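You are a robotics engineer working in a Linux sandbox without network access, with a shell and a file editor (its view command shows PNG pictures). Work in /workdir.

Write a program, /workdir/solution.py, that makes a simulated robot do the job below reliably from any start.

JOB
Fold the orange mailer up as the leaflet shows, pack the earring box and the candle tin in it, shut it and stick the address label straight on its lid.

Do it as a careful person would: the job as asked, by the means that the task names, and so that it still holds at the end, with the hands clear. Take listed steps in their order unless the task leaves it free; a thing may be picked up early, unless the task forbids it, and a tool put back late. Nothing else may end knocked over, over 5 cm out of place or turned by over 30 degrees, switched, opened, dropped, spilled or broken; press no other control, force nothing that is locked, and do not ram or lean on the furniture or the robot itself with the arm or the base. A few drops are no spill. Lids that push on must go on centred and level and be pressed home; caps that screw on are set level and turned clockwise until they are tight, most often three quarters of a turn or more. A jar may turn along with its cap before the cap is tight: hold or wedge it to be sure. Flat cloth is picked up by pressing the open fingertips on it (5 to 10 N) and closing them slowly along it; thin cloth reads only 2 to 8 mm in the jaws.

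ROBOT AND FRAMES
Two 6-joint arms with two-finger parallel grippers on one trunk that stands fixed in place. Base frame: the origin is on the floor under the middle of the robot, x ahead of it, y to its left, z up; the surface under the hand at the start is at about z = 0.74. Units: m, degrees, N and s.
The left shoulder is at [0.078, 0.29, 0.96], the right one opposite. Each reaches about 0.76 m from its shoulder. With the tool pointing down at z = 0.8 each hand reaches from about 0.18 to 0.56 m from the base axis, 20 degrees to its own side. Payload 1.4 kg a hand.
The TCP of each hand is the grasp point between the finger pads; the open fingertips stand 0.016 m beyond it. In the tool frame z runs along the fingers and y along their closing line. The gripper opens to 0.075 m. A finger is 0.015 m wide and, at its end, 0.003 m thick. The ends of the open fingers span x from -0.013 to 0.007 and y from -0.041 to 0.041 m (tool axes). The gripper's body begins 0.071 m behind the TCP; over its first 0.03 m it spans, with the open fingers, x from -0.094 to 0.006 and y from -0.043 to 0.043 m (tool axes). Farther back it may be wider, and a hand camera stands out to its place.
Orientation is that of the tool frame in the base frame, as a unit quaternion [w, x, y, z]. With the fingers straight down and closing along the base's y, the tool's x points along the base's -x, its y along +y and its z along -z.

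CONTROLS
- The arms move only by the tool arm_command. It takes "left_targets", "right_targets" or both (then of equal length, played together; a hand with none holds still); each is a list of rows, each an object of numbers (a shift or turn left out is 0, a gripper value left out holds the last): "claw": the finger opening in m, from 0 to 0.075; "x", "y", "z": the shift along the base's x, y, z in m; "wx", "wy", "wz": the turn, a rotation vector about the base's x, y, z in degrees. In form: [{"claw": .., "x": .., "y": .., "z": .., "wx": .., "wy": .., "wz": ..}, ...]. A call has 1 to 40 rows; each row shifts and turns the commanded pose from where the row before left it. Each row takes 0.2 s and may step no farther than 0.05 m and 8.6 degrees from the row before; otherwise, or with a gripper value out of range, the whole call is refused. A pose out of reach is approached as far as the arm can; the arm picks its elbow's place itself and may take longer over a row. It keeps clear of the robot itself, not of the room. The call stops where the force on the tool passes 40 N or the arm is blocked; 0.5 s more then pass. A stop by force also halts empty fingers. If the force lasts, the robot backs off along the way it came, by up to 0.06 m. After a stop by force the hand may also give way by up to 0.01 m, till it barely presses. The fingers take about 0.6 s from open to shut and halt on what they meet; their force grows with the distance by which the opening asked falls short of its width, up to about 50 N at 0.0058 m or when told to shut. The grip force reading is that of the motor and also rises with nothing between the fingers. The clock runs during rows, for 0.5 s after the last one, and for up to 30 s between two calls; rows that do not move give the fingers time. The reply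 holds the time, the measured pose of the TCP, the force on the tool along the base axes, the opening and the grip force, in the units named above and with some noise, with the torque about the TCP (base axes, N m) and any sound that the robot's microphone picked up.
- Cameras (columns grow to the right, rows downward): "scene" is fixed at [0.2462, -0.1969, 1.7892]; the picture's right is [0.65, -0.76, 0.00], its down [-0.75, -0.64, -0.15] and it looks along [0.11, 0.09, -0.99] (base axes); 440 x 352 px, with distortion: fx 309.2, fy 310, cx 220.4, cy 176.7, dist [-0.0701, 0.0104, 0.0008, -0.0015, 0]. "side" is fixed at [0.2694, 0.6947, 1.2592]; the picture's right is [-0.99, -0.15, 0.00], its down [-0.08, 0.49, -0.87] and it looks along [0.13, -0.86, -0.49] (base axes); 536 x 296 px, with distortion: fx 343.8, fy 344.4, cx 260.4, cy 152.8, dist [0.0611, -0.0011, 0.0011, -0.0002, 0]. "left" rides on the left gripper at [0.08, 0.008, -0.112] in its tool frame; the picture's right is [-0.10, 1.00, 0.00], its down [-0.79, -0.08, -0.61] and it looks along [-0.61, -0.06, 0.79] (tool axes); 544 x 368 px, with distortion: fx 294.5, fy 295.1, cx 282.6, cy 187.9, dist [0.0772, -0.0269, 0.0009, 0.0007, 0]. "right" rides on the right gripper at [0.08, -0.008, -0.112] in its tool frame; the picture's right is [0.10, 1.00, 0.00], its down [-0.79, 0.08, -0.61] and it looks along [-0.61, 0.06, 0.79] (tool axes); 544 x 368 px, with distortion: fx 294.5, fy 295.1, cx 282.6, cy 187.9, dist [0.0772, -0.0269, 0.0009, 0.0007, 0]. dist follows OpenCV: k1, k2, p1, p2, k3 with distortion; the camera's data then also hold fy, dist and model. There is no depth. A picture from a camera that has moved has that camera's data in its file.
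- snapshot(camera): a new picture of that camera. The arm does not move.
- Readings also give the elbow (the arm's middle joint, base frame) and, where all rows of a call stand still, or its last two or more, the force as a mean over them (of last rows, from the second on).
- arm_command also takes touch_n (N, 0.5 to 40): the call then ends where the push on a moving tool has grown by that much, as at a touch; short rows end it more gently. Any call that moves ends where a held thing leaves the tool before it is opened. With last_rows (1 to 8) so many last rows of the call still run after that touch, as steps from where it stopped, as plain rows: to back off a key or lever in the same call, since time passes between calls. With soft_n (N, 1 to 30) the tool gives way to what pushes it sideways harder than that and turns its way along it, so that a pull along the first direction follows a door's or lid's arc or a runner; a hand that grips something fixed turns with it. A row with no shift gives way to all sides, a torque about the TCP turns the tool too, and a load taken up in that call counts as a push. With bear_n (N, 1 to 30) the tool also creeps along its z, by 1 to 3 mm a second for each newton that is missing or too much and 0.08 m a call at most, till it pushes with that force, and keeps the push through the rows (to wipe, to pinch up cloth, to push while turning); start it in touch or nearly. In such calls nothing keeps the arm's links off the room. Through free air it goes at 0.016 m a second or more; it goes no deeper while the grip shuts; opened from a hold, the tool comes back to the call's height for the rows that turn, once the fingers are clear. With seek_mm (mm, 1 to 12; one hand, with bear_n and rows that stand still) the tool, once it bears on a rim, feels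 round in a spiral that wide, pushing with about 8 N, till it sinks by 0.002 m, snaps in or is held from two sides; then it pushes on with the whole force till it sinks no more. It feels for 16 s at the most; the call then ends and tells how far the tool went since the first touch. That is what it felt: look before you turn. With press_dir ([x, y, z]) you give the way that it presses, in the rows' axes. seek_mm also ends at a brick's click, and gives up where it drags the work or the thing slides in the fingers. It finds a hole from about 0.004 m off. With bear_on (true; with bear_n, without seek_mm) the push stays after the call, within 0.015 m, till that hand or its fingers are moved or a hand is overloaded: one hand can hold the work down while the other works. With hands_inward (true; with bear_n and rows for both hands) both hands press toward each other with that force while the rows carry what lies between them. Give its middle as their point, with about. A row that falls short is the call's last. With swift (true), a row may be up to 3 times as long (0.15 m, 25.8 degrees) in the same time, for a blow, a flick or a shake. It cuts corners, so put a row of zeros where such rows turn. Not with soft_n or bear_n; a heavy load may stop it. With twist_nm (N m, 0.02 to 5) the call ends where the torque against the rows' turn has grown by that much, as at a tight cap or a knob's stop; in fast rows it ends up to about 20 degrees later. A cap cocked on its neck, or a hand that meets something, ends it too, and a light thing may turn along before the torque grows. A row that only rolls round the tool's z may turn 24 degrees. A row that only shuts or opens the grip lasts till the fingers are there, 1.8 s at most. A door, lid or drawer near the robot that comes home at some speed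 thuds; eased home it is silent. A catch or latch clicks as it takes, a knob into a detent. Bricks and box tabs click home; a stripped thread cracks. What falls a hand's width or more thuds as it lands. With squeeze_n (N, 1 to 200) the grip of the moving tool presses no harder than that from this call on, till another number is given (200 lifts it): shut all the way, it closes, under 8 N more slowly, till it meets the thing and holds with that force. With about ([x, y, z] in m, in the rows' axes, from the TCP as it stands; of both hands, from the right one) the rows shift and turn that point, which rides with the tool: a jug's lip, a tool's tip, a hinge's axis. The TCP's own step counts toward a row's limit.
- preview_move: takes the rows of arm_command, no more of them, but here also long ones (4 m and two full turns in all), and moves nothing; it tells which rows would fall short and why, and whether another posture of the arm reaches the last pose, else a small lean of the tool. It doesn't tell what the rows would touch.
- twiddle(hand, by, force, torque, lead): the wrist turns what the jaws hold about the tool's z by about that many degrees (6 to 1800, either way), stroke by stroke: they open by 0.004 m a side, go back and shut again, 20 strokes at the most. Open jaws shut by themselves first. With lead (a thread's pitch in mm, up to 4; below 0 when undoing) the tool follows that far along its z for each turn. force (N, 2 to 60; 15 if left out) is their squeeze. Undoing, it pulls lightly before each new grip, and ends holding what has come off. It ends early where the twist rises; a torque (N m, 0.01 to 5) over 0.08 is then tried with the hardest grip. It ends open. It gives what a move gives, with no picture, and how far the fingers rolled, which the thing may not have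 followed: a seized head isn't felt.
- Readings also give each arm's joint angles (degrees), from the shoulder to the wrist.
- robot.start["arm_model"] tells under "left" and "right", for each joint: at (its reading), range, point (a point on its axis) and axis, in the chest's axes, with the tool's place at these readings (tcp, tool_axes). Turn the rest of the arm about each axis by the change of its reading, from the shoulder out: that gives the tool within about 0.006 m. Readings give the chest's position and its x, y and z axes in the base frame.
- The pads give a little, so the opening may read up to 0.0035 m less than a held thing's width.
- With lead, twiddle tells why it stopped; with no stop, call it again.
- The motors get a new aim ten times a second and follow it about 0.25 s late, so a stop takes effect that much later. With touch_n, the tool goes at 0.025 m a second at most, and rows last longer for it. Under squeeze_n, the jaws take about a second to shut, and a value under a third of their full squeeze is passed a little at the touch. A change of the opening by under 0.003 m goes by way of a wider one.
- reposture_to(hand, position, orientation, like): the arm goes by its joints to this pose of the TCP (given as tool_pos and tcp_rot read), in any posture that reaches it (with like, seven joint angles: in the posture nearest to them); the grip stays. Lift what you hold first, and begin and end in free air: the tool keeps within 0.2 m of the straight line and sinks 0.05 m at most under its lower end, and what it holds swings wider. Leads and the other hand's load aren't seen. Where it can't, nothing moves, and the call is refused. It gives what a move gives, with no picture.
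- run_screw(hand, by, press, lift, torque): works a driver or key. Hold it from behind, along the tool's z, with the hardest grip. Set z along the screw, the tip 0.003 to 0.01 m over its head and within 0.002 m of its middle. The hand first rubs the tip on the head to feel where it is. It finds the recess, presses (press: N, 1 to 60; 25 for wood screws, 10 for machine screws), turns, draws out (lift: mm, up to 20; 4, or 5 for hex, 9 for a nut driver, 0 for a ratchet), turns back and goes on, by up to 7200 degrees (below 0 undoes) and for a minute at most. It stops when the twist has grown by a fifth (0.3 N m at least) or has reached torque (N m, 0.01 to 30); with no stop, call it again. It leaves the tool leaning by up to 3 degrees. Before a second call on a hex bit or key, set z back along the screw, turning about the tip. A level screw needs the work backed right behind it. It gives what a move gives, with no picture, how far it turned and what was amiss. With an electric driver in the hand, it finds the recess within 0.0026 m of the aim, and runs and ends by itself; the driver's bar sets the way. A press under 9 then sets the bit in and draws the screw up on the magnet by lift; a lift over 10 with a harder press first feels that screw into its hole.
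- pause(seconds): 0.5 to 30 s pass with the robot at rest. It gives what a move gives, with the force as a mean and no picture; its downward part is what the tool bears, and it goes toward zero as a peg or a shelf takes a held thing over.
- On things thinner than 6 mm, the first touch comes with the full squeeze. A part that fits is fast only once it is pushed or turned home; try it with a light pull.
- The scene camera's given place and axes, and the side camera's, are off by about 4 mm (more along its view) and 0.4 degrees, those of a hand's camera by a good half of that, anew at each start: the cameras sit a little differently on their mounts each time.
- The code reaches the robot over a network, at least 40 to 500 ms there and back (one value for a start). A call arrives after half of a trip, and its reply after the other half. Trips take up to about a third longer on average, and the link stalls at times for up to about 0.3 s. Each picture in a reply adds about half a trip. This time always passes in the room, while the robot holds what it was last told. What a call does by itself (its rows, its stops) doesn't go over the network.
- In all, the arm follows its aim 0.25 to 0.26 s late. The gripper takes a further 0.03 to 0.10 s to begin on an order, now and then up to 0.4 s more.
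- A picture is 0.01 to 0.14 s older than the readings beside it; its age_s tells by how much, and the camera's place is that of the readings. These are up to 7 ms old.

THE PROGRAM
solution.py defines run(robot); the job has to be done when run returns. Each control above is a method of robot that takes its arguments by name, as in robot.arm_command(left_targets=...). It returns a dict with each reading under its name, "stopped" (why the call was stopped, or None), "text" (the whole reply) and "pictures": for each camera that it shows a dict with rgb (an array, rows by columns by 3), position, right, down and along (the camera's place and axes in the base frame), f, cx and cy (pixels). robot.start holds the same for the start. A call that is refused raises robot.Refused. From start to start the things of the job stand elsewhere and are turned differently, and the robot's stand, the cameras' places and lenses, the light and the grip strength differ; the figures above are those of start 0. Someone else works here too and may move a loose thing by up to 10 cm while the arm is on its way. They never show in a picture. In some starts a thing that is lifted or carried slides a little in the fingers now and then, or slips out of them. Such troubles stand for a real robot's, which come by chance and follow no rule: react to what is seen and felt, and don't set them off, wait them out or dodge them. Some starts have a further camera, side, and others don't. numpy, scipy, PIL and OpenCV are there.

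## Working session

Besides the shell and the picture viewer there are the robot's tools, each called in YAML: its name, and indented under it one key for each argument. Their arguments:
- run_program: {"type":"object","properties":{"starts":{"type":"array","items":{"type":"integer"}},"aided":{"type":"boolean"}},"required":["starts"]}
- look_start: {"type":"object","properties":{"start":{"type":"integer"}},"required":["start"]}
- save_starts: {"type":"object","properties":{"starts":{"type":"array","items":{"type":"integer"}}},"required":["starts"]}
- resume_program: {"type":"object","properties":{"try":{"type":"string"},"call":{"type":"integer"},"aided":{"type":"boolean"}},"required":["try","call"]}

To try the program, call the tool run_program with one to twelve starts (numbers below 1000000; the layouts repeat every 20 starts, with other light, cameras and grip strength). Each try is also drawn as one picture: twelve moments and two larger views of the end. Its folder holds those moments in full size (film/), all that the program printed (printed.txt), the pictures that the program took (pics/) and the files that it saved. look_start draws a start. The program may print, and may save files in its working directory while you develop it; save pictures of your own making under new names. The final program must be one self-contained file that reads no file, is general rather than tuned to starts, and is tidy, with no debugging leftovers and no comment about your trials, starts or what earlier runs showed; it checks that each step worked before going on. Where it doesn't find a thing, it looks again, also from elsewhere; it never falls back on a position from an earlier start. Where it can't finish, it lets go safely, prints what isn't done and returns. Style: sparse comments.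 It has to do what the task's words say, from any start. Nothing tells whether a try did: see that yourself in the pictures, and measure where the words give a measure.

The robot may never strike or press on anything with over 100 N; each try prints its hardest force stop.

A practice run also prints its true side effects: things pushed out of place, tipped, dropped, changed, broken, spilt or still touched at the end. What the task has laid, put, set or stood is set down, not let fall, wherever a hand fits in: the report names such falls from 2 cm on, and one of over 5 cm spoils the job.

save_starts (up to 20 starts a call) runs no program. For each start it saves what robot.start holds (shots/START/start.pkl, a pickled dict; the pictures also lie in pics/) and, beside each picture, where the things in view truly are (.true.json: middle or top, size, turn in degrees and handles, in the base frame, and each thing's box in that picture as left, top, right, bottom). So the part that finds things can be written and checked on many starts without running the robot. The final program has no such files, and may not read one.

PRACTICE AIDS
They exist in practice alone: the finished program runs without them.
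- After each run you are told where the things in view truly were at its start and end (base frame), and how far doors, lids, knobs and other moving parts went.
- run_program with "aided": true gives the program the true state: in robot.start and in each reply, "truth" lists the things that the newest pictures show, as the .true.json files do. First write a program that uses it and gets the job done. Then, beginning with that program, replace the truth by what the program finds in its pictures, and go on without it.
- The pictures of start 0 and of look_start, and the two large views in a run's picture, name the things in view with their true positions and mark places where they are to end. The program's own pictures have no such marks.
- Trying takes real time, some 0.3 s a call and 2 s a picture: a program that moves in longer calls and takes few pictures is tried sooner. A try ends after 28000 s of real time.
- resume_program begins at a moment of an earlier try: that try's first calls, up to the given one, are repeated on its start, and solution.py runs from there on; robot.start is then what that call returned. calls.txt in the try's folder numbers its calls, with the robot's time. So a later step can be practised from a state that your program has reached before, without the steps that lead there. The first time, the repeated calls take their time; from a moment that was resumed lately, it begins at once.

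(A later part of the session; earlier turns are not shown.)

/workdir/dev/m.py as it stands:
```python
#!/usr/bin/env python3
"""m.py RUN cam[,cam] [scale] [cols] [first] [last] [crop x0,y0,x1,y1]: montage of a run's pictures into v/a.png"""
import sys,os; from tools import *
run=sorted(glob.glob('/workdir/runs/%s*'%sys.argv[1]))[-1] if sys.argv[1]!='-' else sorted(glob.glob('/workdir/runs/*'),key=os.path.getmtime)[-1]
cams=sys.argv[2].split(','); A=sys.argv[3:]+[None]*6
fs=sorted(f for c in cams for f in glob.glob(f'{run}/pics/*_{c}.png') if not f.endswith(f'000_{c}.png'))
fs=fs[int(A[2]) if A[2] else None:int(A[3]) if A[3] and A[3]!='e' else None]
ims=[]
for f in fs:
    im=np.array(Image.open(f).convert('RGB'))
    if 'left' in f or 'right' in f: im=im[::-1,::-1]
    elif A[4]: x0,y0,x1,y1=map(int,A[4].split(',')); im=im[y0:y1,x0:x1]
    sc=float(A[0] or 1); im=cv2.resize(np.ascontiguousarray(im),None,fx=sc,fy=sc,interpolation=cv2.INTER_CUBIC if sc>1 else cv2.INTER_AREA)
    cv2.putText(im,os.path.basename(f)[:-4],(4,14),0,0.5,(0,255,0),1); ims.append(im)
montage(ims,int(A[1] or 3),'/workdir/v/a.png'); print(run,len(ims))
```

```bash
cd /workdir/dev
cat > core.py <<'E'
import numpy as np
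import cv2
from scipy.spatial.transform import Rotation

TABLE = 0.74
HANDS = ('left', 'right')
SIDE = {'left': 1, 'right': -1}


class Trouble(Exception):
    pass


# ---------------------------------------------------------------- geometry

def rx(a):
    c, s = np.cos(np.radians(a)), np.sin(np.radians(a))
    return np.array([[1, 0, 0], [0, c, -s], [0, s, c]])


def ry(a):
    c, s = np.cos(np.radians(a)), np.sin(np.radians(a))
    return np.array([[c, 0, s], [0, 1, 0], [-s, 0, c]])


def rz(a):
    c, s = np.cos(np.radians(a)), np.sin(np.radians(a))
    return np.array([[c, -s, 0], [s, c, 0], [0, 0, 1]])


def turn(v):
    return cv2.Rodrigues(np.radians(np.asarray(v, float)))[0]


def unturn(R):
    return np.degrees(Rotation.from_matrix(R).as_rotvec())


def wrap(a):
    return (a + 180) % 360 - 180


def polar(r, a):
    return r * np.array([np.cos(np.radians(a)), np.sin(np.radians(a))])


DOWN = np.diag([-1.0, 1.0, -1.0])


def tilt(az, pitch=0, roll=0):
    """Tool down, its slanted side facing az degrees left of +y; pitch tips it that way, roll to its left."""
    return rz(90 + az) @ ry(-pitch) @ rx(roll) @ DOWN


# ---------------------------------------------------------------- arms

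LIMITS = np.array([[-148, 173], [-88, 118], [2, 175], [-88, 88], [2, 178], [-118, 118]], float)
STIFFNESS = np.array([85, 85, 85, 15, 15, 12.0])
DEAD_BAND = np.array([0.27, 0.75, 0.46, 0.42, 0.42, 0.42])
UPPER, FORE, WRIST, BEND = 0.264, 0.2525, 0.0744, 13.65
FLANGE = np.array([0.044, 0, 0.1663])
TIP = np.array([-0.001, 0, 0.016])


def chain(q, sg):
    """TCP, tool axes, and a point and direction of each joint's axis."""
    o = np.array([0.06, sg * 0.3, 0.9609])
    R = rz(-sg * q[0])
    points, axes = [o], [np.array([0, 0, -sg * 1.0])]
    for step, angle in (((0.02, 0, 0), q[1]), ((0, 0, UPPER), q[2] - BEND), ((0, 0, FORE), q[3] + BEND)):
        o = o + R @ step
        points.append(o)
        axes.append(R[:, 1])
        R = R @ ry(angle)
    o = o + WRIST * R[:, 2]
    axes.append(-sg * R[:, 0])
    R = R @ rx(-sg * (q[4] - 90))
    axes.append(-sg * R[:, 2])
    R = R @ rz(-sg * q[5])
    return o + R @ FLANGE, R, np.array(points + [o, o]), np.array(axes)


def solve(p, R, sg):
    """Joint angles for a TCP pose, and the room left to the limits (mm of stretch or degrees)."""
    w = p - R @ FLANGE - [0.06, sg * 0.3, 0.9609]
    az = np.degrees(np.arctan2(w[1], w[0]))
    M = rz(-az) @ R
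    pitch = np.arctan2(M[0, 2], M[2, 2]) % (2 * np.pi)
    r = np.hypot(w[0], w[1]) - 0.02 - WRIST * np.sin(pitch)
    z = w[2] - WRIST * np.cos(pitch)
    e = np.arccos(np.clip((r * r + z * z - UPPER ** 2 - FORE ** 2) / (2 * UPPER * FORE), -1, 1))
    q2 = np.degrees(np.arctan2(r, z) - np.arctan2(FORE * np.sin(e), UPPER + FORE * np.cos(e)))
    q3 = np.degrees(e) + BEND
    q = np.array([-sg * az, q2, q3, np.degrees(pitch) - q2 - q3,
                  90 + sg * np.degrees(np.arcsin(np.clip(M[1, 2], -1, 1))),
                  -sg * np.degrees(np.arctan2(M[1, 0], M[1, 1]))])
    room = min((q - LIMITS[:, 0]).min(), (LIMITS[:, 1] - q).min(), 1000 * (UPPER + FORE - np.hypot(r, z)))
    return q, room


class Way:
    """A waypoint: a fingertip's place (finger +1 or -1, 0 for their middle) and the force it exerts."""

    def __init__(self, tip, R, claw, finger=0, force=(0, 0, 0), speed=0.15):
        self.R, self.claw, self.speed = R, claw, speed
        self.force = np.asarray(force, float)
        self.tip = np.asarray(tip, float)
        self.p = self.tip - R @ (TIP + [0, finger * claw / 2, 0])


class Arm:
    def __init__(self, name, reply):
        self.name, self.sg = name, SIDE[name]
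        self.offset = np.zeros(6)
        self.bias = np.zeros(6)
        self.drag = np.zeros(6)
        self.read(reply)
        self.claw = self.opening
        self.resync()

    def read(self, reply):
        w, x, y, z = reply[self.name + '_tcp_rot']
        self.seen = np.array(reply[self.name + '_tool_pos']), Rotation.from_quat([x, y, z, w]).as_matrix()
        self.q = solve(*self.seen, self.sg)[0]
        self.opening = reply[self.name + '_opening']
        self.force = np.array(reply.get(self.name + '_mean force', reply[self.name + '_wrist_force']))

    def resync(self):
        self.sent = self.seen
        self.aim = self.q.copy()
        self.push = np.zeros(3)
        self.drag[:] = 0

    def pose(self):
        return chain(self.q + self.offset, self.sg)[:2]

    def tip(self, finger=0):
        p, R = self.pose()
        return p + R @ (TIP + [0, finger * self.opening / 2, 0])

    def aimed(self):
        return chain(self.aim + self.offset, self.sg)[:2]

    def give(self, q, force):
        """Joint deflections that make the fingertip exert this force."""
        p, R, points, axes = chain(q, self.sg)
        return np.degrees(np.cross(axes, p + R @ TIP - points) @ force / STIFFNESS)

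    def steps(self, a, b):
        """How many rows the leg from state a to waypoint b needs."""
        p, R, force = a
        q = solve(b.p, b.R, self.sg)[0]
        sunk = np.linalg.norm(chain(q + self.give(q, b.force - force), self.sg)[0] - chain(q, self.sg)[0])
        far = np.linalg.norm(b.p - p) + sunk
        spin = np.linalg.norm(unturn(b.R @ R.T))
        return int(np.ceil(max(far / (0.2 * b.speed), spin / min(6.0, 1.0 + 45 * b.speed), 1) - 1e-6))

    def rows(self, p, R, force, claw):
        q = solve(p, R, self.sg)[0] - self.offset
        self.drag = np.clip(self.drag + (q - self.aim) / 0.08, -1, 1)
        self.aim, self.push, self.claw = q, force, claw
        p, R = chain(q + self.drag * DEAD_BAND - self.bias + self.give(q, force), self.sg)[:2]
        shift, spin = p - self.sent[0], unturn(R @ self.sent[1].T)
        scale = min(1, 0.049 / (np.linalg.norm(shift) + 1e-9), 8.5 / (np.linalg.norm(spin) + 1e-9))
        shift, spin = shift * scale, spin * scale
        self.sent = self.sent[0] + shift, turn(spin) @ self.sent[1]
        row = dict(zip(('x', 'y', 'z', 'wx', 'wy', 'wz'), map(float, np.r_[shift, spin])))
        return dict(row, claw=float(np.clip(claw, 0, 0.075)))


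class Rig:
    def __init__(self, robot):
        self.robot = robot
        self.arms = {h: Arm(h, robot.start) for h in HANDS}
        self.text = ''

    def call(self, control, **arguments):
        reply = getattr(self.robot, control)(**arguments)
        if 'left_tool_pos' in reply:
            for arm in self.arms.values():
                arm.read(reply)
        self.text += reply['text']
        return reply

    def move(self, paths, hold=0, **options):
        """Plays the hands' waypoints leg by leg together. Returns why it stopped early, or None."""
        self.text = ''
        arms = [self.arms[h] for h in paths]
        state = {a.name: (*a.aimed(), a.push) for a in arms}
        plan = {a.name: [] for a in arms}
        for leg in range(max(map(len, paths.values()))):
            ways = {a.name: paths[a.name][min(leg, len(paths[a.name]) - 1)] for a in arms}
            n = max(a.steps(state[a.name], ways[a.name]) for a in arms)
            for a in arms:
                (p, R, force), w = state[a.name], ways[a.name]
                spin = unturn(w.R @ R.T)
                for t in np.arange(1, n + 1) / n:
                    plan[a.name].append((p + t * (w.p - p), turn(t * spin) @ R, force + t * (w.force - force), w.claw))
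                state[a.name] = w.p, w.R, w.force
        for a in arms:
            plan[a.name] += plan[a.name][-1:] * hold
        for first in range(0, len(plan[arms[0].name]), 40):
            rows = {a.name + '_targets': [a.rows(*s) for s in plan[a.name][first:first + 40]] for a in arms}
            reply = self.call('arm_command', **rows, **options)
            if reply['stopped']:
                for a in arms:
                    a.resync()
                return reply['stopped']
        return None

    def settle(self, *hands, within=0.001):
        """Takes out what friction and sag have left, for hands in free air."""
        for _ in range(3):
            rows = {}
            for a in map(self.arms.get, hands):
                (p, R), (p0, R0) = a.aimed(), a.pose()
                if np.linalg.norm(p - p0) < within:
                    continue
                miss = a.aim - a.q
                moved = np.abs(a.drag) > 0.99
                a.bias = np.clip(a.bias - np.where(moved, miss, 0), -2, 2)
                a.drag = np.where(np.abs(miss) > 0.06, np.sign(miss), a.drag)
                rows[a.name + '_targets'] = [a.rows(p, R, a.push, a.claw)]
            if not rows:
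                return
            self.call('arm_command', **rows)
E
cat > lab3.py <<'E'
from core import *
import pickle,glob
np.set_printoptions(suppress=True,linewidth=200)
OFF17={'left':np.array([0.66,-1.55,2.4,-2.63,0.72,1.49]),'right':np.array([-0.94,0.66,0.12,0.72,-0.99,-2.21])}
N=None
class Lab(Rig):
    """fingertip places in mm in the mailer's frame"""
    def __init__(s,robot,run=None,n=0):
        Rig.__init__(s,robot); s.n=n; s.log=[]; s.states={}; s.last={}; s.truth={}
        if run:
            s.states={k:v for k,v in pickle.load(open(glob.glob('/workdir/runs/%s_*/states.pkl'%run)[0],'rb')).items() if k<=n}
            s.__dict__.update(pickle.loads(s.states[n]))
    def keep(s): s.states[s.n]=pickle.dumps({k:v for k,v in s.__dict__.items() if k not in('robot','log','states','n')})
    def call(s,control,**a):
        s.keep(); r=Rig.call(s,control,**a); s.n+=1
        s.log.append((control,r,{h:a.q.copy() for h,a in s.arms.items()},{h:a.opening for h,a in s.arms.items()}))
        notes=[l for l in r['text'].split('\n') if not l.startswith(('t:','left_','right_','chest','truth','stops so far','stopped')) and 'joints allow' not in l]
        if control!='snapshot' and (r['stopped'] or notes): print('  !',s.n,r['stopped'],notes)
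        return r
    def save(s): s.keep(); pickle.dump(s.log,open('log.pkl','wb')); pickle.dump(s.states,open('states.pkl','wb'))
    def setup(s,cx,cy,yaw,off=None):
        s.o=np.array([cx,cy,TABLE]); s.M=rz(yaw)
        if off:
            for h in HANDS: s.arms[h].offset=off[h]
    def way(s,h,w):
        """w=(xyz, R, claw, finger, force, speed); R, claw, finger, speed are sticky"""
        w=list(w)+[None]*6; l=s.last.get(h,[None,None,40,0,None,150])
        for k in (0,1,2,3,5):
            if w[k] is None: w[k]=l[k]
        s.last[h]=w[:6]
        W=Way(s.o+s.M@(np.array(w[0],float)/1000),s.M@w[1],w[2]/1000,w[3],s.M@np.array((0,0,0) if w[4] is None else w[4],float),w[5]/1000)
        q,room=solve(W.p,W.R,SIDE[h])
        if room<2: print('  REACH',h,np.round(w[0]),q.round(),round(room,1))
        return W
    def mv(s,left=None,right=None,tag='',settle=False,**kw):
        paths={h:[s.way(h,w) for w in p] for h,p in (('left',left),('right',right)) if p}
        s.move(paths,**kw)
        if settle: s.settle(*(paths if settle is True else [settle]))
        for h in paths:
            a=s.arms[h]
            print(s.n,tag,h[0],'cmd',np.round(s.last[h][0]).astype(int),'at',(s.M.T@(a.tip(s.last[h][3])-s.o)*1000).round(1),'F',(s.M.T@a.force).round().astype(int),'op',round(a.opening*1000,1))
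    def see(s,*cams):
        T={}
        for c in cams or ('side',): T.update({t['name']:t for t in s.call('snapshot',camera=c).get('truth',[])})
        s.truth=T
        ab=lambda n:''.join(w[0] if w not in ('lid','wing') else w[:2] for w in n.split()[2:])
        m=T.get('orange mailer'); pos=''
        if m: pos='%s yaw %+.0f tilt %s'%((s.M.T@(np.array(m['centre'])-s.o)*1000).round(0),wrap(m['yaw']-np.degrees(np.arctan2(s.M[1,0],s.M[0,0]))),m['tilt'])
        print('  ',s.n,'SEE',pos,' '.join('%s=%.0f'%(ab(n),t['now']) for n,t in sorted(T.items()) if 'now' in t and n.startswith('orange') and abs(t['now'])>0.6))
        return T
    def track(s,*cams):
        m=s.see(*cams)['orange mailer']; s.setup(*m['centre'][:2],m['yaw'])
E
cat > ../solution.py <<'E'
import sys; sys.path.insert(0,'/workdir/dev')
from lab3 import *
def run(robot):
    L=Lab(robot); L.setup(0.376,-0.01,-97,OFF17)
    try:
        A=tilt(60,35); B=tilt(-71,40,-8)
        n=np.array([-0.32,0.95,0]); e=np.array([-103,191,0])
        L.mv(right=[((100,-80,150),A,2),((10,-20,40),A,2),((10,-20,15),A)],left=[((-200,50,150),B,30,1),(e+10*n+[0,0,60],B,30,1),(e+10*n+[0,0,15],B)],settle=True)
        L.mv(right=[((10,-20,5),N,N,N,N,25),((10,-20,5),N,N,N,(0,0,-12))],left=[(e+10*n+[0,0,4],N,N,N,N,25),(N,N,N,N,(0,0,-2))],hold=2)
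        L.track('side'); L.see('left')
        L.mv(left=[(e-3*n+[0,0,4],N,N,N,(0,0,-2)),(N,N,N,N,-6*n+[0,0,-1])],hold=2,tag='push')
        L.see('left')
        for a in (15,40,65,90):
            y,z=polar(138-a/6,a)
            L.mv(left=[((-100,51.5+y,z),N,N,N,-(5 if a<20 else 2)*n,50)],hold=2)
            L.see('side')
        L.see('left')
        L.mv(left=[((-170,70,140),)],hold=2)
        L.see('side')
    finally: L.save()
E
python -c "
from core import *; import kin
q=np.array([20,40,90,30,70,25.])
for sg in (1,-1):
    a=chain(q,sg); b=kin.fk(q,sg); print([np.abs(x-y).max() for x,y in zip(a,b)],solve(a[0],a[1],sg))"
```

```text
[np.float64(1.3877787807814457e-17), np.float64(2.220446049250313e-16), np.float64(0.0), np.float64(1.6653345369377348e-16)] (array([20., 40., 90., 30., 70., 25.]), np.float64(57.999999999999986))
[np.float64(1.3877787807814457e-17), np.float64(2.220446049250313e-16), np.float64(0.0), np.float64(1.6653345369377348e-16)] (array([20., 40., 90., 30., 70., 25.]), np.float64(57.999999999999986))
```

run_program:
  starts: [17]
  aided: true

```text
start 17: the program ran to its end; ended at 29 s after 20 calls; force stops 0; side effects: order box is still touched; picture: runs/013_start17/film.png
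truly, at the start (base frame, m): orange mailer middle [0.376, -0.01, 0.741], turned -97.0 degrees; earring box middle [0.351, 0.301, 0.748], turned -130.0 degrees; orange mailer inside top [0.38, -0.011, 0.743], turned -97.0 degrees; candle tin middle [0.451, 0.268, 0.748], turned -139.0 degrees; address label middle [0.388, -0.325, 0.815], turned -88.0 degrees; orange mailer right front ear middle [0.285, -0.102, 0.741], turned to -0.0 degrees (shut 90.0, open 0.0); orange mailer front wall middle [0.296, 0.0, 0.741], turned to 0.0 degrees (shut 90.0, open 0.0); orange mailer right outer wall middle [0.362, -0.122, 0.741], turned to -0.0 degrees (shut 90.0, open 0.0); orange mailer right wall top middle [0.358, -0.154, 0.741], turned to -0.0 degrees (shut 90.0, open 0.0); orange mailer right inner wall middle [0.354, -0.185, 0.741], turned to -0.0 degrees (shut 90.0, open 0.0); orange mailer left inner wall middle [0.398, 0.165, 0.741], turned to -0.0 degrees (shut 90.0, open 0.0); orange mailer left wall top middle [0.394, 0.134, 0.741], turned to -0.0 degrees (shut 90.0, open 0.0); orange mailer left front ear middle [0.31, 0.101, 0.741], turned to -0.0 degrees (shut 90.0, open 0.0); orange mailer left outer wall middle [0.39, 0.102, 0.741], turned to -0.0 degrees (shut 90.0, open 0.0); orange mailer right back ear middle [0.442, -0.121, 0.741], turned to 0.0 degrees (shut 90.0, open 0.0); orange mailer back wall middle [0.456, -0.02, 0.741], turned to -0.0 degrees (shut 90.0, open 0.0)
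truly, at the end (base frame, m): orange mailer middle [0.376, -0.01, 0.741], turned -97.0 degrees; earring box middle [0.351, 0.301, 0.748], turned -130.0 degrees; orange mailer inside top [0.38, -0.01, 0.743], turned -97.0 degrees; candle tin middle [0.451, 0.268, 0.748], turned -139.0 degrees; address label middle [0.388, -0.325, 0.815], turned -88.0 degrees; orange mailer front wall middle [0.296, 0.0, 0.741], turned to 0.0 degrees (shut 90.0, open 0.0); orange mailer right outer wall middle [0.362, -0.122, 0.741], turned to 0.0 degrees (shut 90.0, open 0.0); orange mailer right front ear middle [0.285, -0.102, 0.742], turned to 0.0 degrees (shut 90.0, open 0.0); orange mailer back wall middle [0.456, -0.02, 0.742], turned to 0.0 degrees (shut 90.0, open 0.0); orange mailer right wall top middle [0.358, -0.154, 0.742], turned to -0.0 degrees (shut 90.0, open 0.0); orange mailer right back ear middle [0.442, -0.121, 0.742], turned to 0.0 degrees (shut 90.0, open 0.0); orange mailer left outer wall middle [0.39, 0.102, 0.741], turned to 0.0 degrees (shut 90.0, open 0.0); orange mailer left front ear middle [0.31, 0.102, 0.742], turned to 0.0 degrees (shut 90.0, open 0.0); orange mailer right inner wall middle [0.354, -0.185, 0.742], turned to -0.0 degrees (shut 90.0, open 0.0); orange mailer left back ear middle [0.467, 0.082, 0.742], turned to 0.0 degrees (shut 90.0, open 0.0); orange mailer left inner wall middle [0.398, 0.165, 0.742], turned to -0.0 degrees (shut 90.0, open 0.0)
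truly, parts that move: orange mailer right front ear turns from 90 (shut) to 0 (open) degrees: -0 at the start, -0 to -0 on the way, 0 at the end; orange mailer front wall turns from 90 (shut) to 0 (open) degrees: 0 at the start, 0 to 0 on the way, 0 at the end; orange mailer right outer wall turns from 90 (shut) to 0 (open) degrees: -0 at the start, -0 to -0 on the way, 0 at the end; orange mailer right wall top turns from 90 (shut) to 0 (open) degrees: -0 at the start, -0 to -0 on the way, -0 at the end; orange mailer right inner wall turns from 90 (shut) to 0 (open) degrees: -0 at the start, -0 to -0 on the way, -0 at the end; orange mailer left inner wall turns from 90 (shut) to 0 (open) degrees: -0 at the start, -0 to -0 on the way, -0 at the end; orange mailer left wall top turns from 90 (shut) to 0 (open) degrees: -0 at the start, -0 to -0 on the way, -0 at the end; orange mailer left front ear turns from 90 (shut) to 0 (open) degrees: -0 at the start, -0 to -0 on the way, 0 at the end
4  l cmd [-106  200   15] at [-107.9  202.9   21.6] F [ 0  2 -1] op 30.3
4  r cmd [ 10 -20  15] at [  9.9 -19.7  15. ] F [0 0 1] op 2.7
5  l cmd [-106  200    4] at [-106.6  202.3    6.6] F [0 0 2] op 30.3
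5  r cmd [ 10 -20   5] at [ 10.6 -22.6   3.3] F [ 2 -1 16] op 2.7
   6 SEE [0. 0. 1.] yaw +0 tilt 0 
   7 SEE [0. 0. 1.] yaw +0 tilt 0 
8 push l cmd [-102  188    4] at [-101.2  189.     6.9] F [-2  5  0] op 30.8
   9 SEE [0. 0. 1.] yaw +0 tilt 0 
10  l cmd [-100  182   35] at [-92.6 153.   25.3] F [ 0  3 -1] op 30.4
   11 SEE [0. 0. 1.] yaw +0 tilt 0 
12  l cmd [-100  152   84] at [-94.1 139.6  82.1] F [ 0  4 -1] op 30.4
   13 SEE [0. 0. 1.] yaw +0 tilt 0 
14  l cmd [-100  105  115] at [-95.7  94.  116.2] F [0 3 0] op 30.4
   15 SEE [0. 0. 1.] yaw +0 tilt 0 
16  l cmd [-100   52  123] at [-95.9  41.  124. ] F [0 4 0] op 30.4
   17 SEE [0. 0. 1.] yaw +0 tilt 0 
   18 SEE [0. 0. 1.] yaw +0 tilt 0 
19  l cmd [-170   70  140] at [-168.8   71.2  144.3] F [ 1 -3  0] op 30.4
   20 SEE [0. 0. 1.] yaw +0 tilt 0
```

```bash
cd /workdir/dev; python m.py - left,side 0.9 3 1 7
```

```text
/workdir/runs/013_start17 6
```

View /workdir/v/a.png

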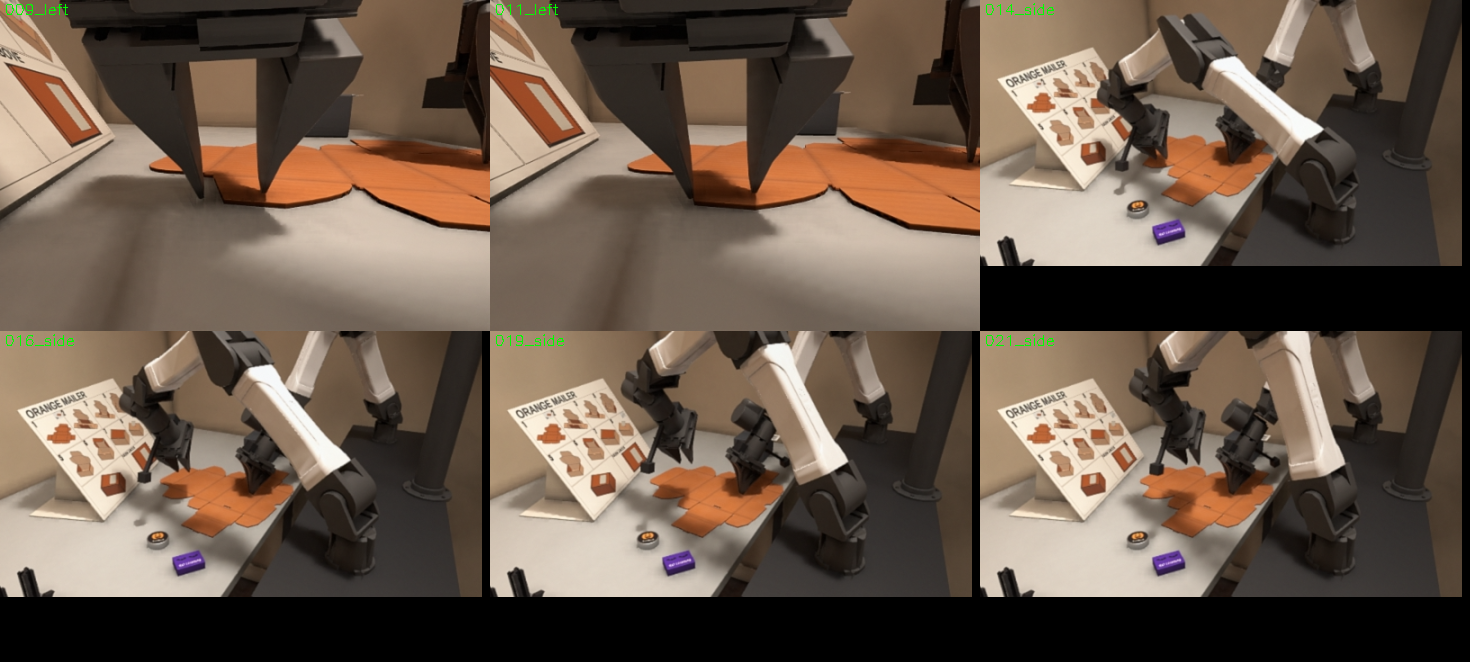

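```bash
cd /workdir; cat > solution.py <<'E'
import sys; sys.path.insert(0,'/workdir/dev')
from lab3 import *
def run(robot):
    L=Lab(robot); L.setup(0.376,-0.01,-97,OFF17)
    try:
        A=tilt(75,15,-40); B=tilt(0,35,-8)
        L.mv(right=[((100,-80,150),tilt(60,15,-20),2),((20,-28,40),A,2),((20,-28,15),A)],left=[((-200,100,150),B,40,1),((-133,168,60),),((-133,168,15),)],settle=True)
        L.mv(right=[((20,-28,5),N,N,N,N,25),(N,N,N,N,(0,0,-12))],left=[((-133,168,3),N,N,N,N,25),(N,N,N,N,(0,0,-2))],hold=2)
        L.mv(left=[((-118,168,3),N,N,N,(0,0,-2)),(N,N,N,N,(5,0,-1))],hold=2,tag='push')
        L.see('left')
        L.mv(left=[((-116,168,22),N,N,N,(4,0,0),50),((-100,168,28),N,N,N,(1,0,0),50)],hold=2,tag='lift')
        L.see('left')
        L.mv(left=[((-84,168,25),N,N,N,(1,0,0),50)],hold=2,tag='in')
        L.see('left')
        L.mv(left=[((-130,168,60),)],hold=2)
        L.see('left','side')
    finally: L.save()
E
python - <<'E'
import sys; sys.path.insert(0,'/workdir/dev')
from core import *
print((tilt(75,15,-40)@[0,0,1]).round(2),(tilt(75,15,40)@[0,0,1]).round(2))
E
```

```text
[-0.03  0.67 -0.74] [-0.36 -0.57 -0.74]
```

run_program:
  starts: [17]
  aided: true

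```text
start 17: the program ran to its end; ended at 20 s after 14 calls; force stops 0; side effects: order box is still touched; picture: runs/014_start17/film.png
truly, at the start (base frame, m): orange mailer middle [0.376, -0.01, 0.741], turned -97.0 degrees; earring box middle [0.351, 0.301, 0.748], turned -130.0 degrees; orange mailer inside top [0.38, -0.011, 0.743], turned -97.0 degrees; candle tin middle [0.451, 0.268, 0.748], turned -139.0 degrees; address label middle [0.388, -0.325, 0.815], turned -88.0 degrees; orange mailer right front ear middle [0.285, -0.102, 0.741], turned to -0.0 degrees (shut 90.0, open 0.0); orange mailer front wall middle [0.296, 0.0, 0.741], turned to 0.0 degrees (shut 90.0, open 0.0); orange mailer right outer wall middle [0.362, -0.122, 0.741], turned to -0.0 degrees (shut 90.0, open 0.0); orange mailer right wall top middle [0.358, -0.154, 0.741], turned to -0.0 degrees (shut 90.0, open 0.0); orange mailer right inner wall middle [0.354, -0.185, 0.741], turned to -0.0 degrees (shut 90.0, open 0.0); orange mailer left inner wall middle [0.398, 0.165, 0.741], turned to -0.0 degrees (shut 90.0, open 0.0); orange mailer left wall top middle [0.394, 0.134, 0.741], turned to -0.0 degrees (shut 90.0, open 0.0); orange mailer left front ear middle [0.31, 0.101, 0.741], turned to -0.0 degrees (shut 90.0, open 0.0); orange mailer left outer wall middle [0.39, 0.102, 0.741], turned to -0.0 degrees (shut 90.0, open 0.0); orange mailer right back ear middle [0.442, -0.121, 0.741], turned to 0.0 degrees (shut 90.0, open 0.0); orange mailer back wall middle [0.456, -0.02, 0.741], turned to -0.0 degrees (shut 90.0, open 0.0)
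truly, at the end (base frame, m): orange mailer middle [0.378, -0.012, 0.741], turned -99.0 degrees; earring box middle [0.351, 0.301, 0.748], turned -130.0 degrees; orange mailer inside top [0.382, -0.013, 0.743], turned -99.0 degrees; candle tin middle [0.451, 0.268, 0.748], turned -139.0 degrees; address label middle [0.388, -0.325, 0.815], turned -88.0 degrees; orange mailer front wall middle [0.299, 0.001, 0.742], turned to 0.2 degrees (shut 90.0, open 0.0); orange mailer left lid wing middle [0.55, 0.054, 0.742], turned to 1.4 degrees (shut 90.0, open 0.0); orange mailer right front ear middle [0.284, -0.101, 0.742], turned to 0.2 degrees (shut 90.0, open 0.0); orange mailer right outer wall middle [0.36, -0.123, 0.742], turned to 0.1 degrees (shut 90.0, open 0.0); orange mailer left back ear middle [0.472, 0.076, 0.742], turned to 0.0 degrees (shut 90.0, open 0.0); orange mailer back wall middle [0.458, -0.025, 0.742], turned to 0.0 degrees (shut 90.0, open 0.0); orange mailer right wall top middle [0.355, -0.155, 0.742], turned to -0.0 degrees (shut 90.0, open 0.0); orange mailer left front ear middle [0.316, 0.102, 0.742], turned to 0.0 degrees (shut 90.0, open 0.0); orange mailer right back ear middle [0.44, -0.126, 0.742], turned to 0.1 degrees (shut 90.0, open 0.0); orange mailer lid middle [0.535, -0.038, 0.742], turned to -0.0 degrees (shut 90.0, open 0.0); orange mailer left outer wall middle [0.396, 0.099, 0.742], turned to 0.2 degrees (shut 90.0, open 0.0)
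truly, parts that move: orange mailer right front ear turns from 90 (shut) to 0 (open) degrees: -0 at the start, -0 to 0.2 on the way, 0.2 at the end; orange mailer front wall turns from 90 (shut) to 0 (open) degrees: 0 at the start, 0 to 0.2 on the way, 0.2 at the end; orange mailer right outer wall turns from 90 (shut) to 0 (open) degrees: -0 at the start, -0 to 0.1 on the way, 0.1 at the end; orange mailer right wall top turns from 90 (shut) to 0 (open) degrees: -0 at the start, -0 to -0 on the way, -0 at the end; orange mailer right inner wall turns from 90 (shut) to 0 (open) degrees: -0 at the start, -0 to -0 on the way, -0 at the end; orange mailer left inner wall turns from 90 (shut) to 0 (open) degrees: -0 at the start, -0 to -0 on the way, -0 at the end; orange mailer left wall top turns from 90 (shut) to 0 (open) degrees: -0 at the start, -0 to -0 on the way, -0 at the end; orange mailer left front ear turns from 90 (shut) to 0 (open) degrees: -0 at the start, -0 to -0 on the way, 0 at the end
4  l cmd [-133  168   15] at [-134.6  167.9   14.5] F [ 1 -1  0] op 39.9
4  r cmd [ 20 -28  15] at [ 22.8 -28.6  13.4] F [-1  0 -1] op 2.0
5  l cmd [-133  168    3] at [-134.8  168.9    5. ] F [ 0 -2  7] op 39.9
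5  r cmd [ 20 -28   5] at [ 21.4 -31.    4.1] F [ 0 -3 15] op 2.0
6 push l cmd [-118  168    3] at [-106.1  168.6    6.5] F [-3 -3  2] op 40.2
   7 SEE [2. 2. 1.] yaw -2 tilt 0 
8 lift l cmd [-100  168   28] at [-97.1 167.3  22.5] F [-1 -2  0] op 40.2
   9 SEE [2. 2. 1.] yaw -2 tilt 0 lliwi=1
10 in l cmd [-84 168  25] at [-79.  170.1  27.3] F [-2 -3  1] op 40.2
   11 SEE [2. 2. 1.] yaw -2 tilt 0 lliwi=1
12  l cmd [-130  168   60] at [-132.1  168.6   55.4] F [ 1  2 -1] op 40.2
   14 SEE [2. 2. 1.] yaw -2 tilt 0 lliwi=1
```

```bash
cd /workdir/dev; python m.py - left,side 0.9 3 
```

```text
/workdir/runs/014_start17 5
```

View /workdir/v/a.png

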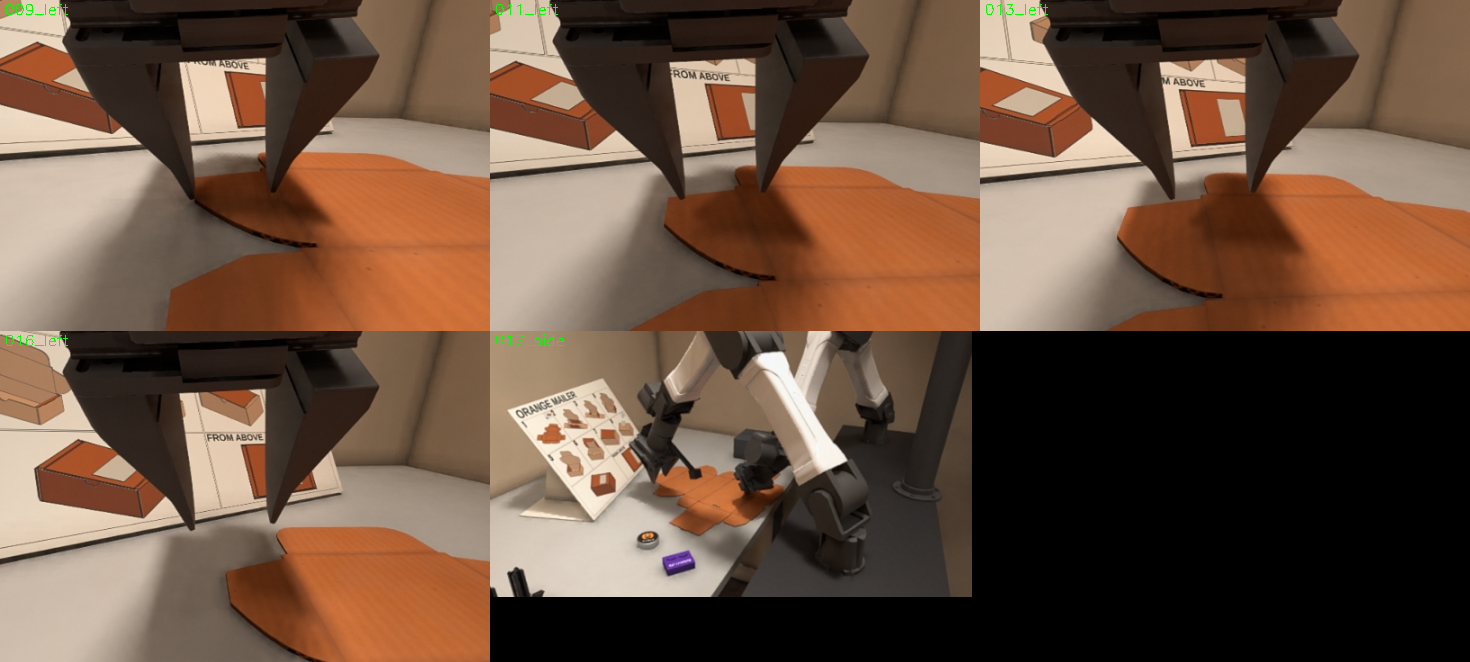

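```bash
cd /workdir
cat > solution.py <<'E'
import sys; sys.path.insert(0,'/workdir/dev')
from lab3 import *
def run(robot):
    L=Lab(robot); L.setup(0.376,-0.01,-97,OFF17)
    def pin(h,m,t,z,F=0,v=0.15):
        c=np.array([0.376,-0.01])*(1-t)+np.array([0.385,-0.06])*t
        p=np.r_[c,TABLE+z]+rz(-97*(1-t))@np.r_[m,0]/1000
        d=p[:2]-[0.06,SIDE[h]*0.3]
        return Way(p,tilt(np.degrees(np.arctan2(d[1],d[0]))-90,np.clip((np.hypot(*d)-0.36)*170,10,40)),0.002,0,(0,0,-F),v)
    P={'left':(-60,150),'right':(85,-80)}
    try:
        L.move({h:[pin(h,P[h],0,0.1),pin(h,P[h],0,0.015)] for h in HANDS}); L.settle(*HANDS)
        L.move({h:[pin(h,P[h],0,0.003,0,0.03),pin(h,P[h],0,0.003,7,0.03)]+[pin(h,P[h],t,0.003,7,0.08) for t in np.linspace(0.1,1,10)] for h in HANDS})
        for h in HANDS: print(h,L.arms[h].force,(L.arms[h].tip()-pin(h,P[h],1,0.003).tip)*1000)
        L.move({h:[pin(h,P[h],1,0.003,0,0.05),pin(h,P[h],1,0.06)] for h in HANDS})
        L.setup(0.385,-0.06,0); L.track('side')
        A=tilt(-120,20,-20)
        for roll,F,v in ((0,8,60),(-5,8,60),(0,14,60),(5,14,150),(-5,14,150)):
            B=tilt(-90,0,-roll)
            L.mv(left=[((-20,40,40),A,2,0,N,150),((-20,40,15),)],right=[((35,-122,40),B,40,-1,N,150),((35,-122,12),)],settle='right')
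            L.mv(left=[((-20,40,3),N,N,N,N,30),(N,N,N,N,(0,0,-18))],right=[((35,-122,0),N,N,N,N,30),(N,N,N,N,(0,0,-2))])
            L.mv(right=[((35,-108,0),N,N,N,(0,0,-2)),(N,N,N,N,(0,F,-1))],hold=1,tag='push')
            L.mv(right=[((35,-106,15),N,N,N,(0,F,0),v),((35,-92,35),N,N,N,(0,3,0),v)],hold=1,tag='lift')
            T=L.see('right')
            if T.get('orange mailer front wall',{}).get('now',0)>8: break
            L.mv(left=[((-20,40,20),)],right=[((35,-122,40),)]); L.track('side')
    finally: L.save()
E
python - <<'E'
import sys; sys.path.insert(0,'/workdir/dev')
from core import *
for R in (tilt(-120,20,-20),tilt(-90,0,5)): print((R@[0,0,1]).round(2),(R@[0,1,0]).round(2))
E
```

```text
[ 0.11 -0.46 -0.88] [ 0.57  0.76 -0.32]
[ 0.    0.09 -1.  ] [0.   1.   0.09]
```

run_program:
  starts: [17]
  aided: true

```text
start 17: the program ran to its end; ended at 94 s after 52 calls; force stops 0; side effects: none; picture: runs/015_start17/film.png
truly, at the start (base frame, m): orange mailer middle [0.376, -0.01, 0.741], turned -97.0 degrees; earring box middle [0.351, 0.301, 0.748], turned -130.0 degrees; orange mailer inside top [0.38, -0.011, 0.743], turned -97.0 degrees; candle tin middle [0.451, 0.268, 0.748], turned -139.0 degrees; address label middle [0.388, -0.325, 0.815], turned -88.0 degrees; orange mailer right front ear middle [0.285, -0.102, 0.741], turned to -0.0 degrees (shut 90.0, open 0.0); orange mailer front wall middle [0.296, 0.0, 0.741], turned to 0.0 degrees (shut 90.0, open 0.0); orange mailer right outer wall middle [0.362, -0.122, 0.741], turned to -0.0 degrees (shut 90.0, open 0.0); orange mailer right wall top middle [0.358, -0.154, 0.741], turned to -0.0 degrees (shut 90.0, open 0.0); orange mailer right inner wall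 middle [0.354, -0.185, 0.741], turned to -0.0 degrees (shut 90.0, open 0.0); orange mailer left inner wall middle [0.398, 0.165, 0.741], turned to -0.0 degrees (shut 90.0, open 0.0); orange mailer left wall top middle [0.394, 0.134, 0.741], turned to -0.0 degrees (shut 90.0, open 0.0); orange mailer left front ear middle [0.31, 0.101, 0.741], turned to -0.0 degrees (shut 90.0, open 0.0); orange mailer left outer wall middle [0.39, 0.102, 0.741], turned to -0.0 degrees (shut 90.0, open 0.0); orange mailer right back ear middle [0.442, -0.121, 0.741], turned to 0.0 degrees (shut 90.0, open 0.0); orange mailer back wall middle [0.456, -0.02, 0.741], turned to -0.0 degrees (shut 90.0, open 0.0)
truly, at the end (base frame, m): orange mailer middle [0.368, -0.038, 0.742], turned -28.0 degrees; earring box middle [0.351, 0.301, 0.748], turned -130.0 degrees; orange mailer inside top [0.37, -0.035, 0.743], turned -28.0 degrees; candle tin middle [0.451, 0.268, 0.748], turned -139.0 degrees; address label middle [0.388, -0.325, 0.815], turned -88.0 degrees; orange mailer back wall middle [0.406, 0.033, 0.742], turned to 0.0 degrees (shut 90.0, open 0.0); orange mailer front wall middle [0.331, -0.109, 0.742], turned to -0.1 degrees (shut 90.0, open 0.0); orange mailer left back ear middle [0.315, 0.079, 0.742], turned to 0.1 degrees (shut 90.0, open 0.0); orange mailer right front ear middle [0.422, -0.156, 0.742], turned to 0.1 degrees (shut 90.0, open 0.0); orange mailer left outer wall middle [0.269, 0.014, 0.742], turned to 0.2 degrees (shut 90.0, open 0.0); orange mailer lid middle [0.443, 0.103, 0.742], turned to 0.0 degrees (shut 90.0, open 0.0); orange mailer right back ear middle [0.496, -0.016, 0.742], turned to 0.1 degrees (shut 90.0, open 0.0); orange mailer left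 lid wing middle [0.36, 0.146, 0.742], turned to 0.0 degrees (shut 90.0, open 0.0); orange mailer left wall top middle [0.24, 0.029, 0.742], turned to 0.0 degrees (shut 90.0, open 0.0); orange mailer right outer wall middle [0.468, -0.091, 0.742], turned to 0.1 degrees (shut 90.0, open 0.0); orange mailer left front ear middle [0.241, -0.061, 0.742], turned to 0.1 degrees (shut 90.0, open 0.0)
truly, parts that move: orange mailer right front ear turns from 90 (shut) to 0 (open) degrees: -0 at the start, -0.1 to 0.1 on the way, 0.1 at the end; orange mailer front wall turns from 90 (shut) to 0 (open) degrees: 0 at the start, -0.1 to 1.2 on the way, -0.1 at the end; orange mailer right outer wall turns from 90 (shut) to 0 (open) degrees: -0 at the start, -0 to 0.2 on the way, 0.1 at the end; orange mailer right wall top turns from 90 (shut) to 0 (open) degrees: -0 at the start, -0 to -0 on the way, -0 at the end; orange mailer right inner wall turns from 90 (shut) to 0 (open) degrees: -0 at the start, -0 to -0 on the way, -0 at the end; orange mailer left inner wall turns from 90 (shut) to 0 (open) degrees: -0 at the start, -0 to -0 on the way, -0 at the end; orange mailer left wall top turns from 90 (shut) to 0 (open) degrees: -0 at the start, -0 to -0 on the way, 0 at the end; orange mailer left front ear turns from 90 (shut) to 0 (open) degrees: -0 at the start, -0 to 0.1 on the way, 0.1 at the end
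19  r cmd [  35 -122   12] at [  34.7 -121.7   11.1] F [ 0  1 -1] op 40.0
20  l cmd [-20  40   3] at [-17.7  44.9   4.6] F [-4  1 21] op 1.5
20  r cmd [  35 -122    0] at [  33.1 -125.3   -4. ] F [0 0 2] op 40.0
21 push r cmd [  35 -108    0] at [  34.7 -109.    -2.5] F [ 2 -5  0] op 40.4
22 lift r cmd [ 35 -92  35] at [ 41.3 -77.4  38.5] F [-1 -1 -1] op 40.0
   23 SEE [0. 0. 2.] yaw +0 tilt 0 fw=1
24  l cmd [-20  40  20] at [-18.2  43.9  16.8] F [-1  0 -1] op 2.4
24  r cmd [  35 -122   40] at [  36.  -120.3   39.3] F [ 0  1 -1] op 40.0
   25 SEE [-0.  1.  2.] yaw +0 tilt 0 fw=1
26  l cmd [-20  40  15] at [-14.1  43.7  17.2] F [-1  0  2] op 2.4
26  r cmd [  35 -122   12] at [  35.  -121.4   12.5] F [0 0 2] op 40.0
27  l cmd [-20  40   3] at [-14.5  43.8   4.8] F [ 0  2 20] op 1.5
27  r cmd [  35 -122    0] at [  34.7 -122.3   -1.5] F [1 0 5] op 40.0
28 push r cmd [  35 -108    0] at [ 55.3 -36.6  10.2] F [0 0 0] op 40.0
29 lift r cmd [ 35 -92  35] at [ 39.8 -75.   38.9] F [ 0  0 -1] op 40.0
   30 SEE [0. 0. 2.] yaw +0 tilt 0 
31  l cmd [-20  40  20] at [-18.5  44.   16.5] F [-1  0 -1] op 2.1
31  r cmd [  35 -122   40] at [  36.2 -122.3   38.5] F [-1  1  0] op 40.0
   32 SEE [0. 1. 2.] yaw +0 tilt 0 
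36  l cmd [-20  40  15] at [-16.1  43.7  14.5] F [0 0 2] op 2.1
36  r cmd [  35 -122   12] at [  36.8 -118.3   12.1] F [-1 -2  1] op 40.0
37  l cmd [-20  40   3] at [-18.3  43.5   4.7] F [-2  1 20] op 1.3
37  r cmd [  35 -122    0] at [  36.8 -117.4    1.2] F [-1 -1  6] op 39.9
38 push r cmd [  35 -108    0] at [ 54.1 -29.2   7.3] F [0 0 0] op 39.9
39 lift r cmd [ 35 -92  35] at [ 38.6 -67.3  38.8] F [0 1 0] op 39.9
   40 SEE [0. 0. 2.] yaw +0 tilt 0 
41  l cmd [-20  40  20] at [-18.   43.6  16.1] F [ 0  1 -1] op 2.0
41  r cmd [  35 -122   40] at [  37.  -118.4   38. ] F [ 2  2 -2] op 39.9
   42 SEE [-0.  1.  2.] yaw -1 tilt 0 
46  l cmd [-20  40  15] at [-17.5  43.7  13.7] F [ 0 -1  0] op 2.0
46  r cmd [  35 -122   12] at [  37.1 -118.6   12.5] F [ 1  3 -1] op 39.9
47  l cmd [-20  40   3] at [-16.5  44.1   4.8] F [-2  1 21] op 1.2
47  r cmd [  35 -122    0] at [  34.1 -122.5   -2.1] F [0 0 2] op 39.9
48 push r cmd [  35 -108    0] at [ 55.4 -38.   15.3] F [ 0  0 -1] op 39.9
49 lift r cmd [ 35 -92  35] at [ 40.6 -75.4  42.2] F [ 1  0 -1] op 39.9
   50 SEE [-0.  1.  2.] yaw +1 tilt 0 
51  l cmd [-20  40  20] at [-19.4  44.   15.3] F [ 0  0 -1] op 2.0
51  r cmd [  35 -122   40] at [  37.2 -116.9   41.6] F [ 2  1 -1] op 39.9
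   52 SEE [-1.  2.  2.] yaw +0 tilt 0
```

```bash
cd /workdir/dev; python m.py - right,side 0.9 3 0 6
```

```text
/workdir/runs/015_start17 6
```

View /workdir/v/a.png

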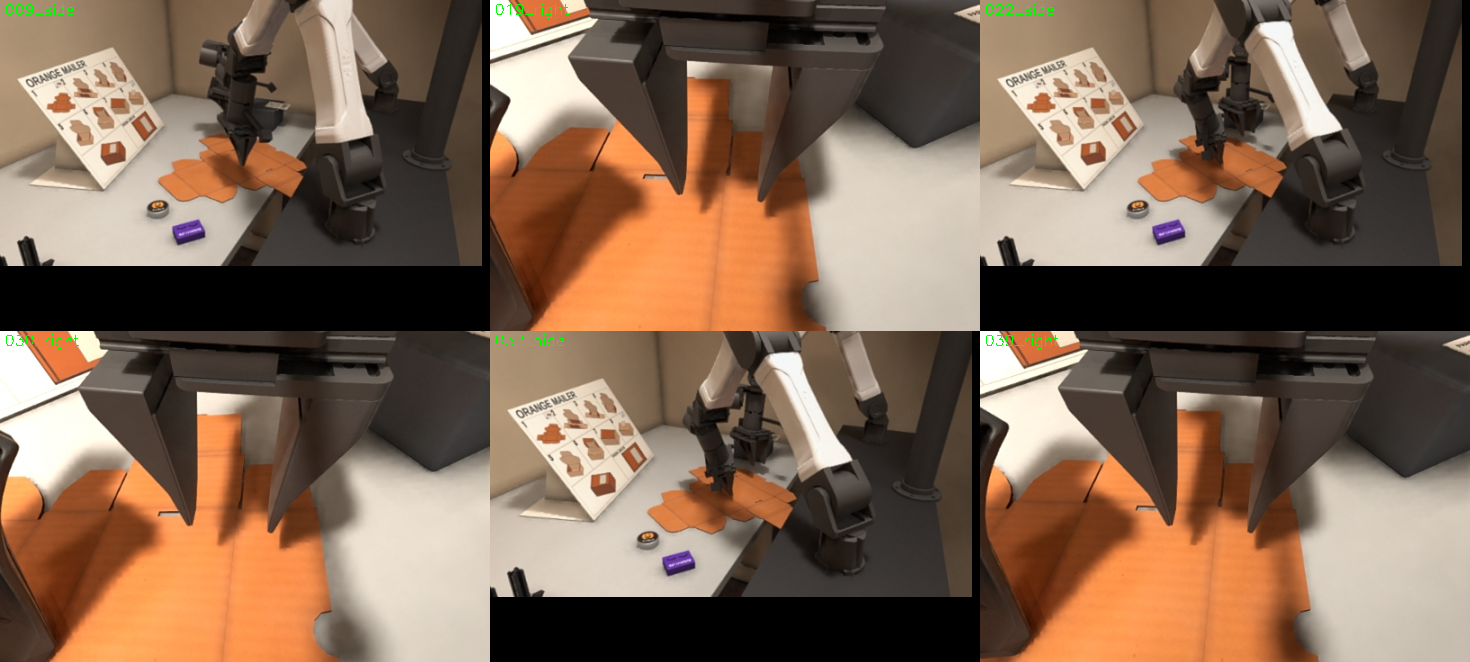

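```bash
cd /workdir; head -22 runs/015*/printed.txt
```

```text
left [3.  0.8 3.7] [22.34397961  5.22765211  0.70556548]
right [-4.  -1.9  8.6] [-43.80788375 -13.08187276  -5.0661044 ]
   7 SEE [-18.  16.   2.] yaw -27 tilt 0 
11  l cmd [-20  40  15] at [-17.5  41.5  13.3] F [0 0 1] op 2.0
11  r cmd [  35 -122   12] at [  35.8 -122.6   12.4] F [-1 -1  1] op 40.0
12  l cmd [-20  40   3] at [-19.8  43.1   5.1] F [-2  1 21] op 1.6
12  r cmd [  35 -122    0] at [  34.9 -124.    -1.4] F [1 1 6] op 40.0
13 push r cmd [  35 -108    0] at [ 46.9 -68.8   3. ] F [ 0  0 -1] op 40.0
14 lift r cmd [ 35 -92  35] at [ 41.1 -75.5  37.6] F [ 1  0 -1] op 40.0
   15 SEE [0. 0. 2.] yaw +0 tilt 0 
16  l cmd [-20  40  20] at [-18.9  43.   16.3] F [-1  1 -1] op 2.1
16  r cmd [  35 -122   40] at [  37.1 -120.6   38.6] F [ 1  2 -1] op 40.0
   17 SEE [-0.  1.  2.] yaw +0 tilt 0 
19  l cmd [-20  40  15] at [-16.4  44.   14.4] F [0 1 1] op 2.1
19  r cmd [  35 -122   12] at [  34.7 -121.7   11.1] F [ 0  1 -1] op 40.0
20  l cmd [-20  40   3] at [-17.7  44.9   4.6] F [-4  1 21] op 1.5
20  r cmd [  35 -122    0] at [  33.1 -125.3   -4. ] F [0 0 2] op 40.0
21 push r cmd [  35 -108    0] at [  34.7 -109.    -2.5] F [ 2 -5  0] op 40.4
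22 lift r cmd [ 35 -92  35] at [ 41.3 -77.4  38.5] F [-1 -1 -1] op 40.0
   23 SEE [0. 0. 2.] yaw +0 tilt 0 fw=1
24  l cmd [-20  40  20] at [-18.2  43.9  16.8] F [-1  0 -1] op 2.4
24  r cmd [  35 -122   40] at [  36.  -120.3   39.3] F [ 0  1 -1] op 40.0
```

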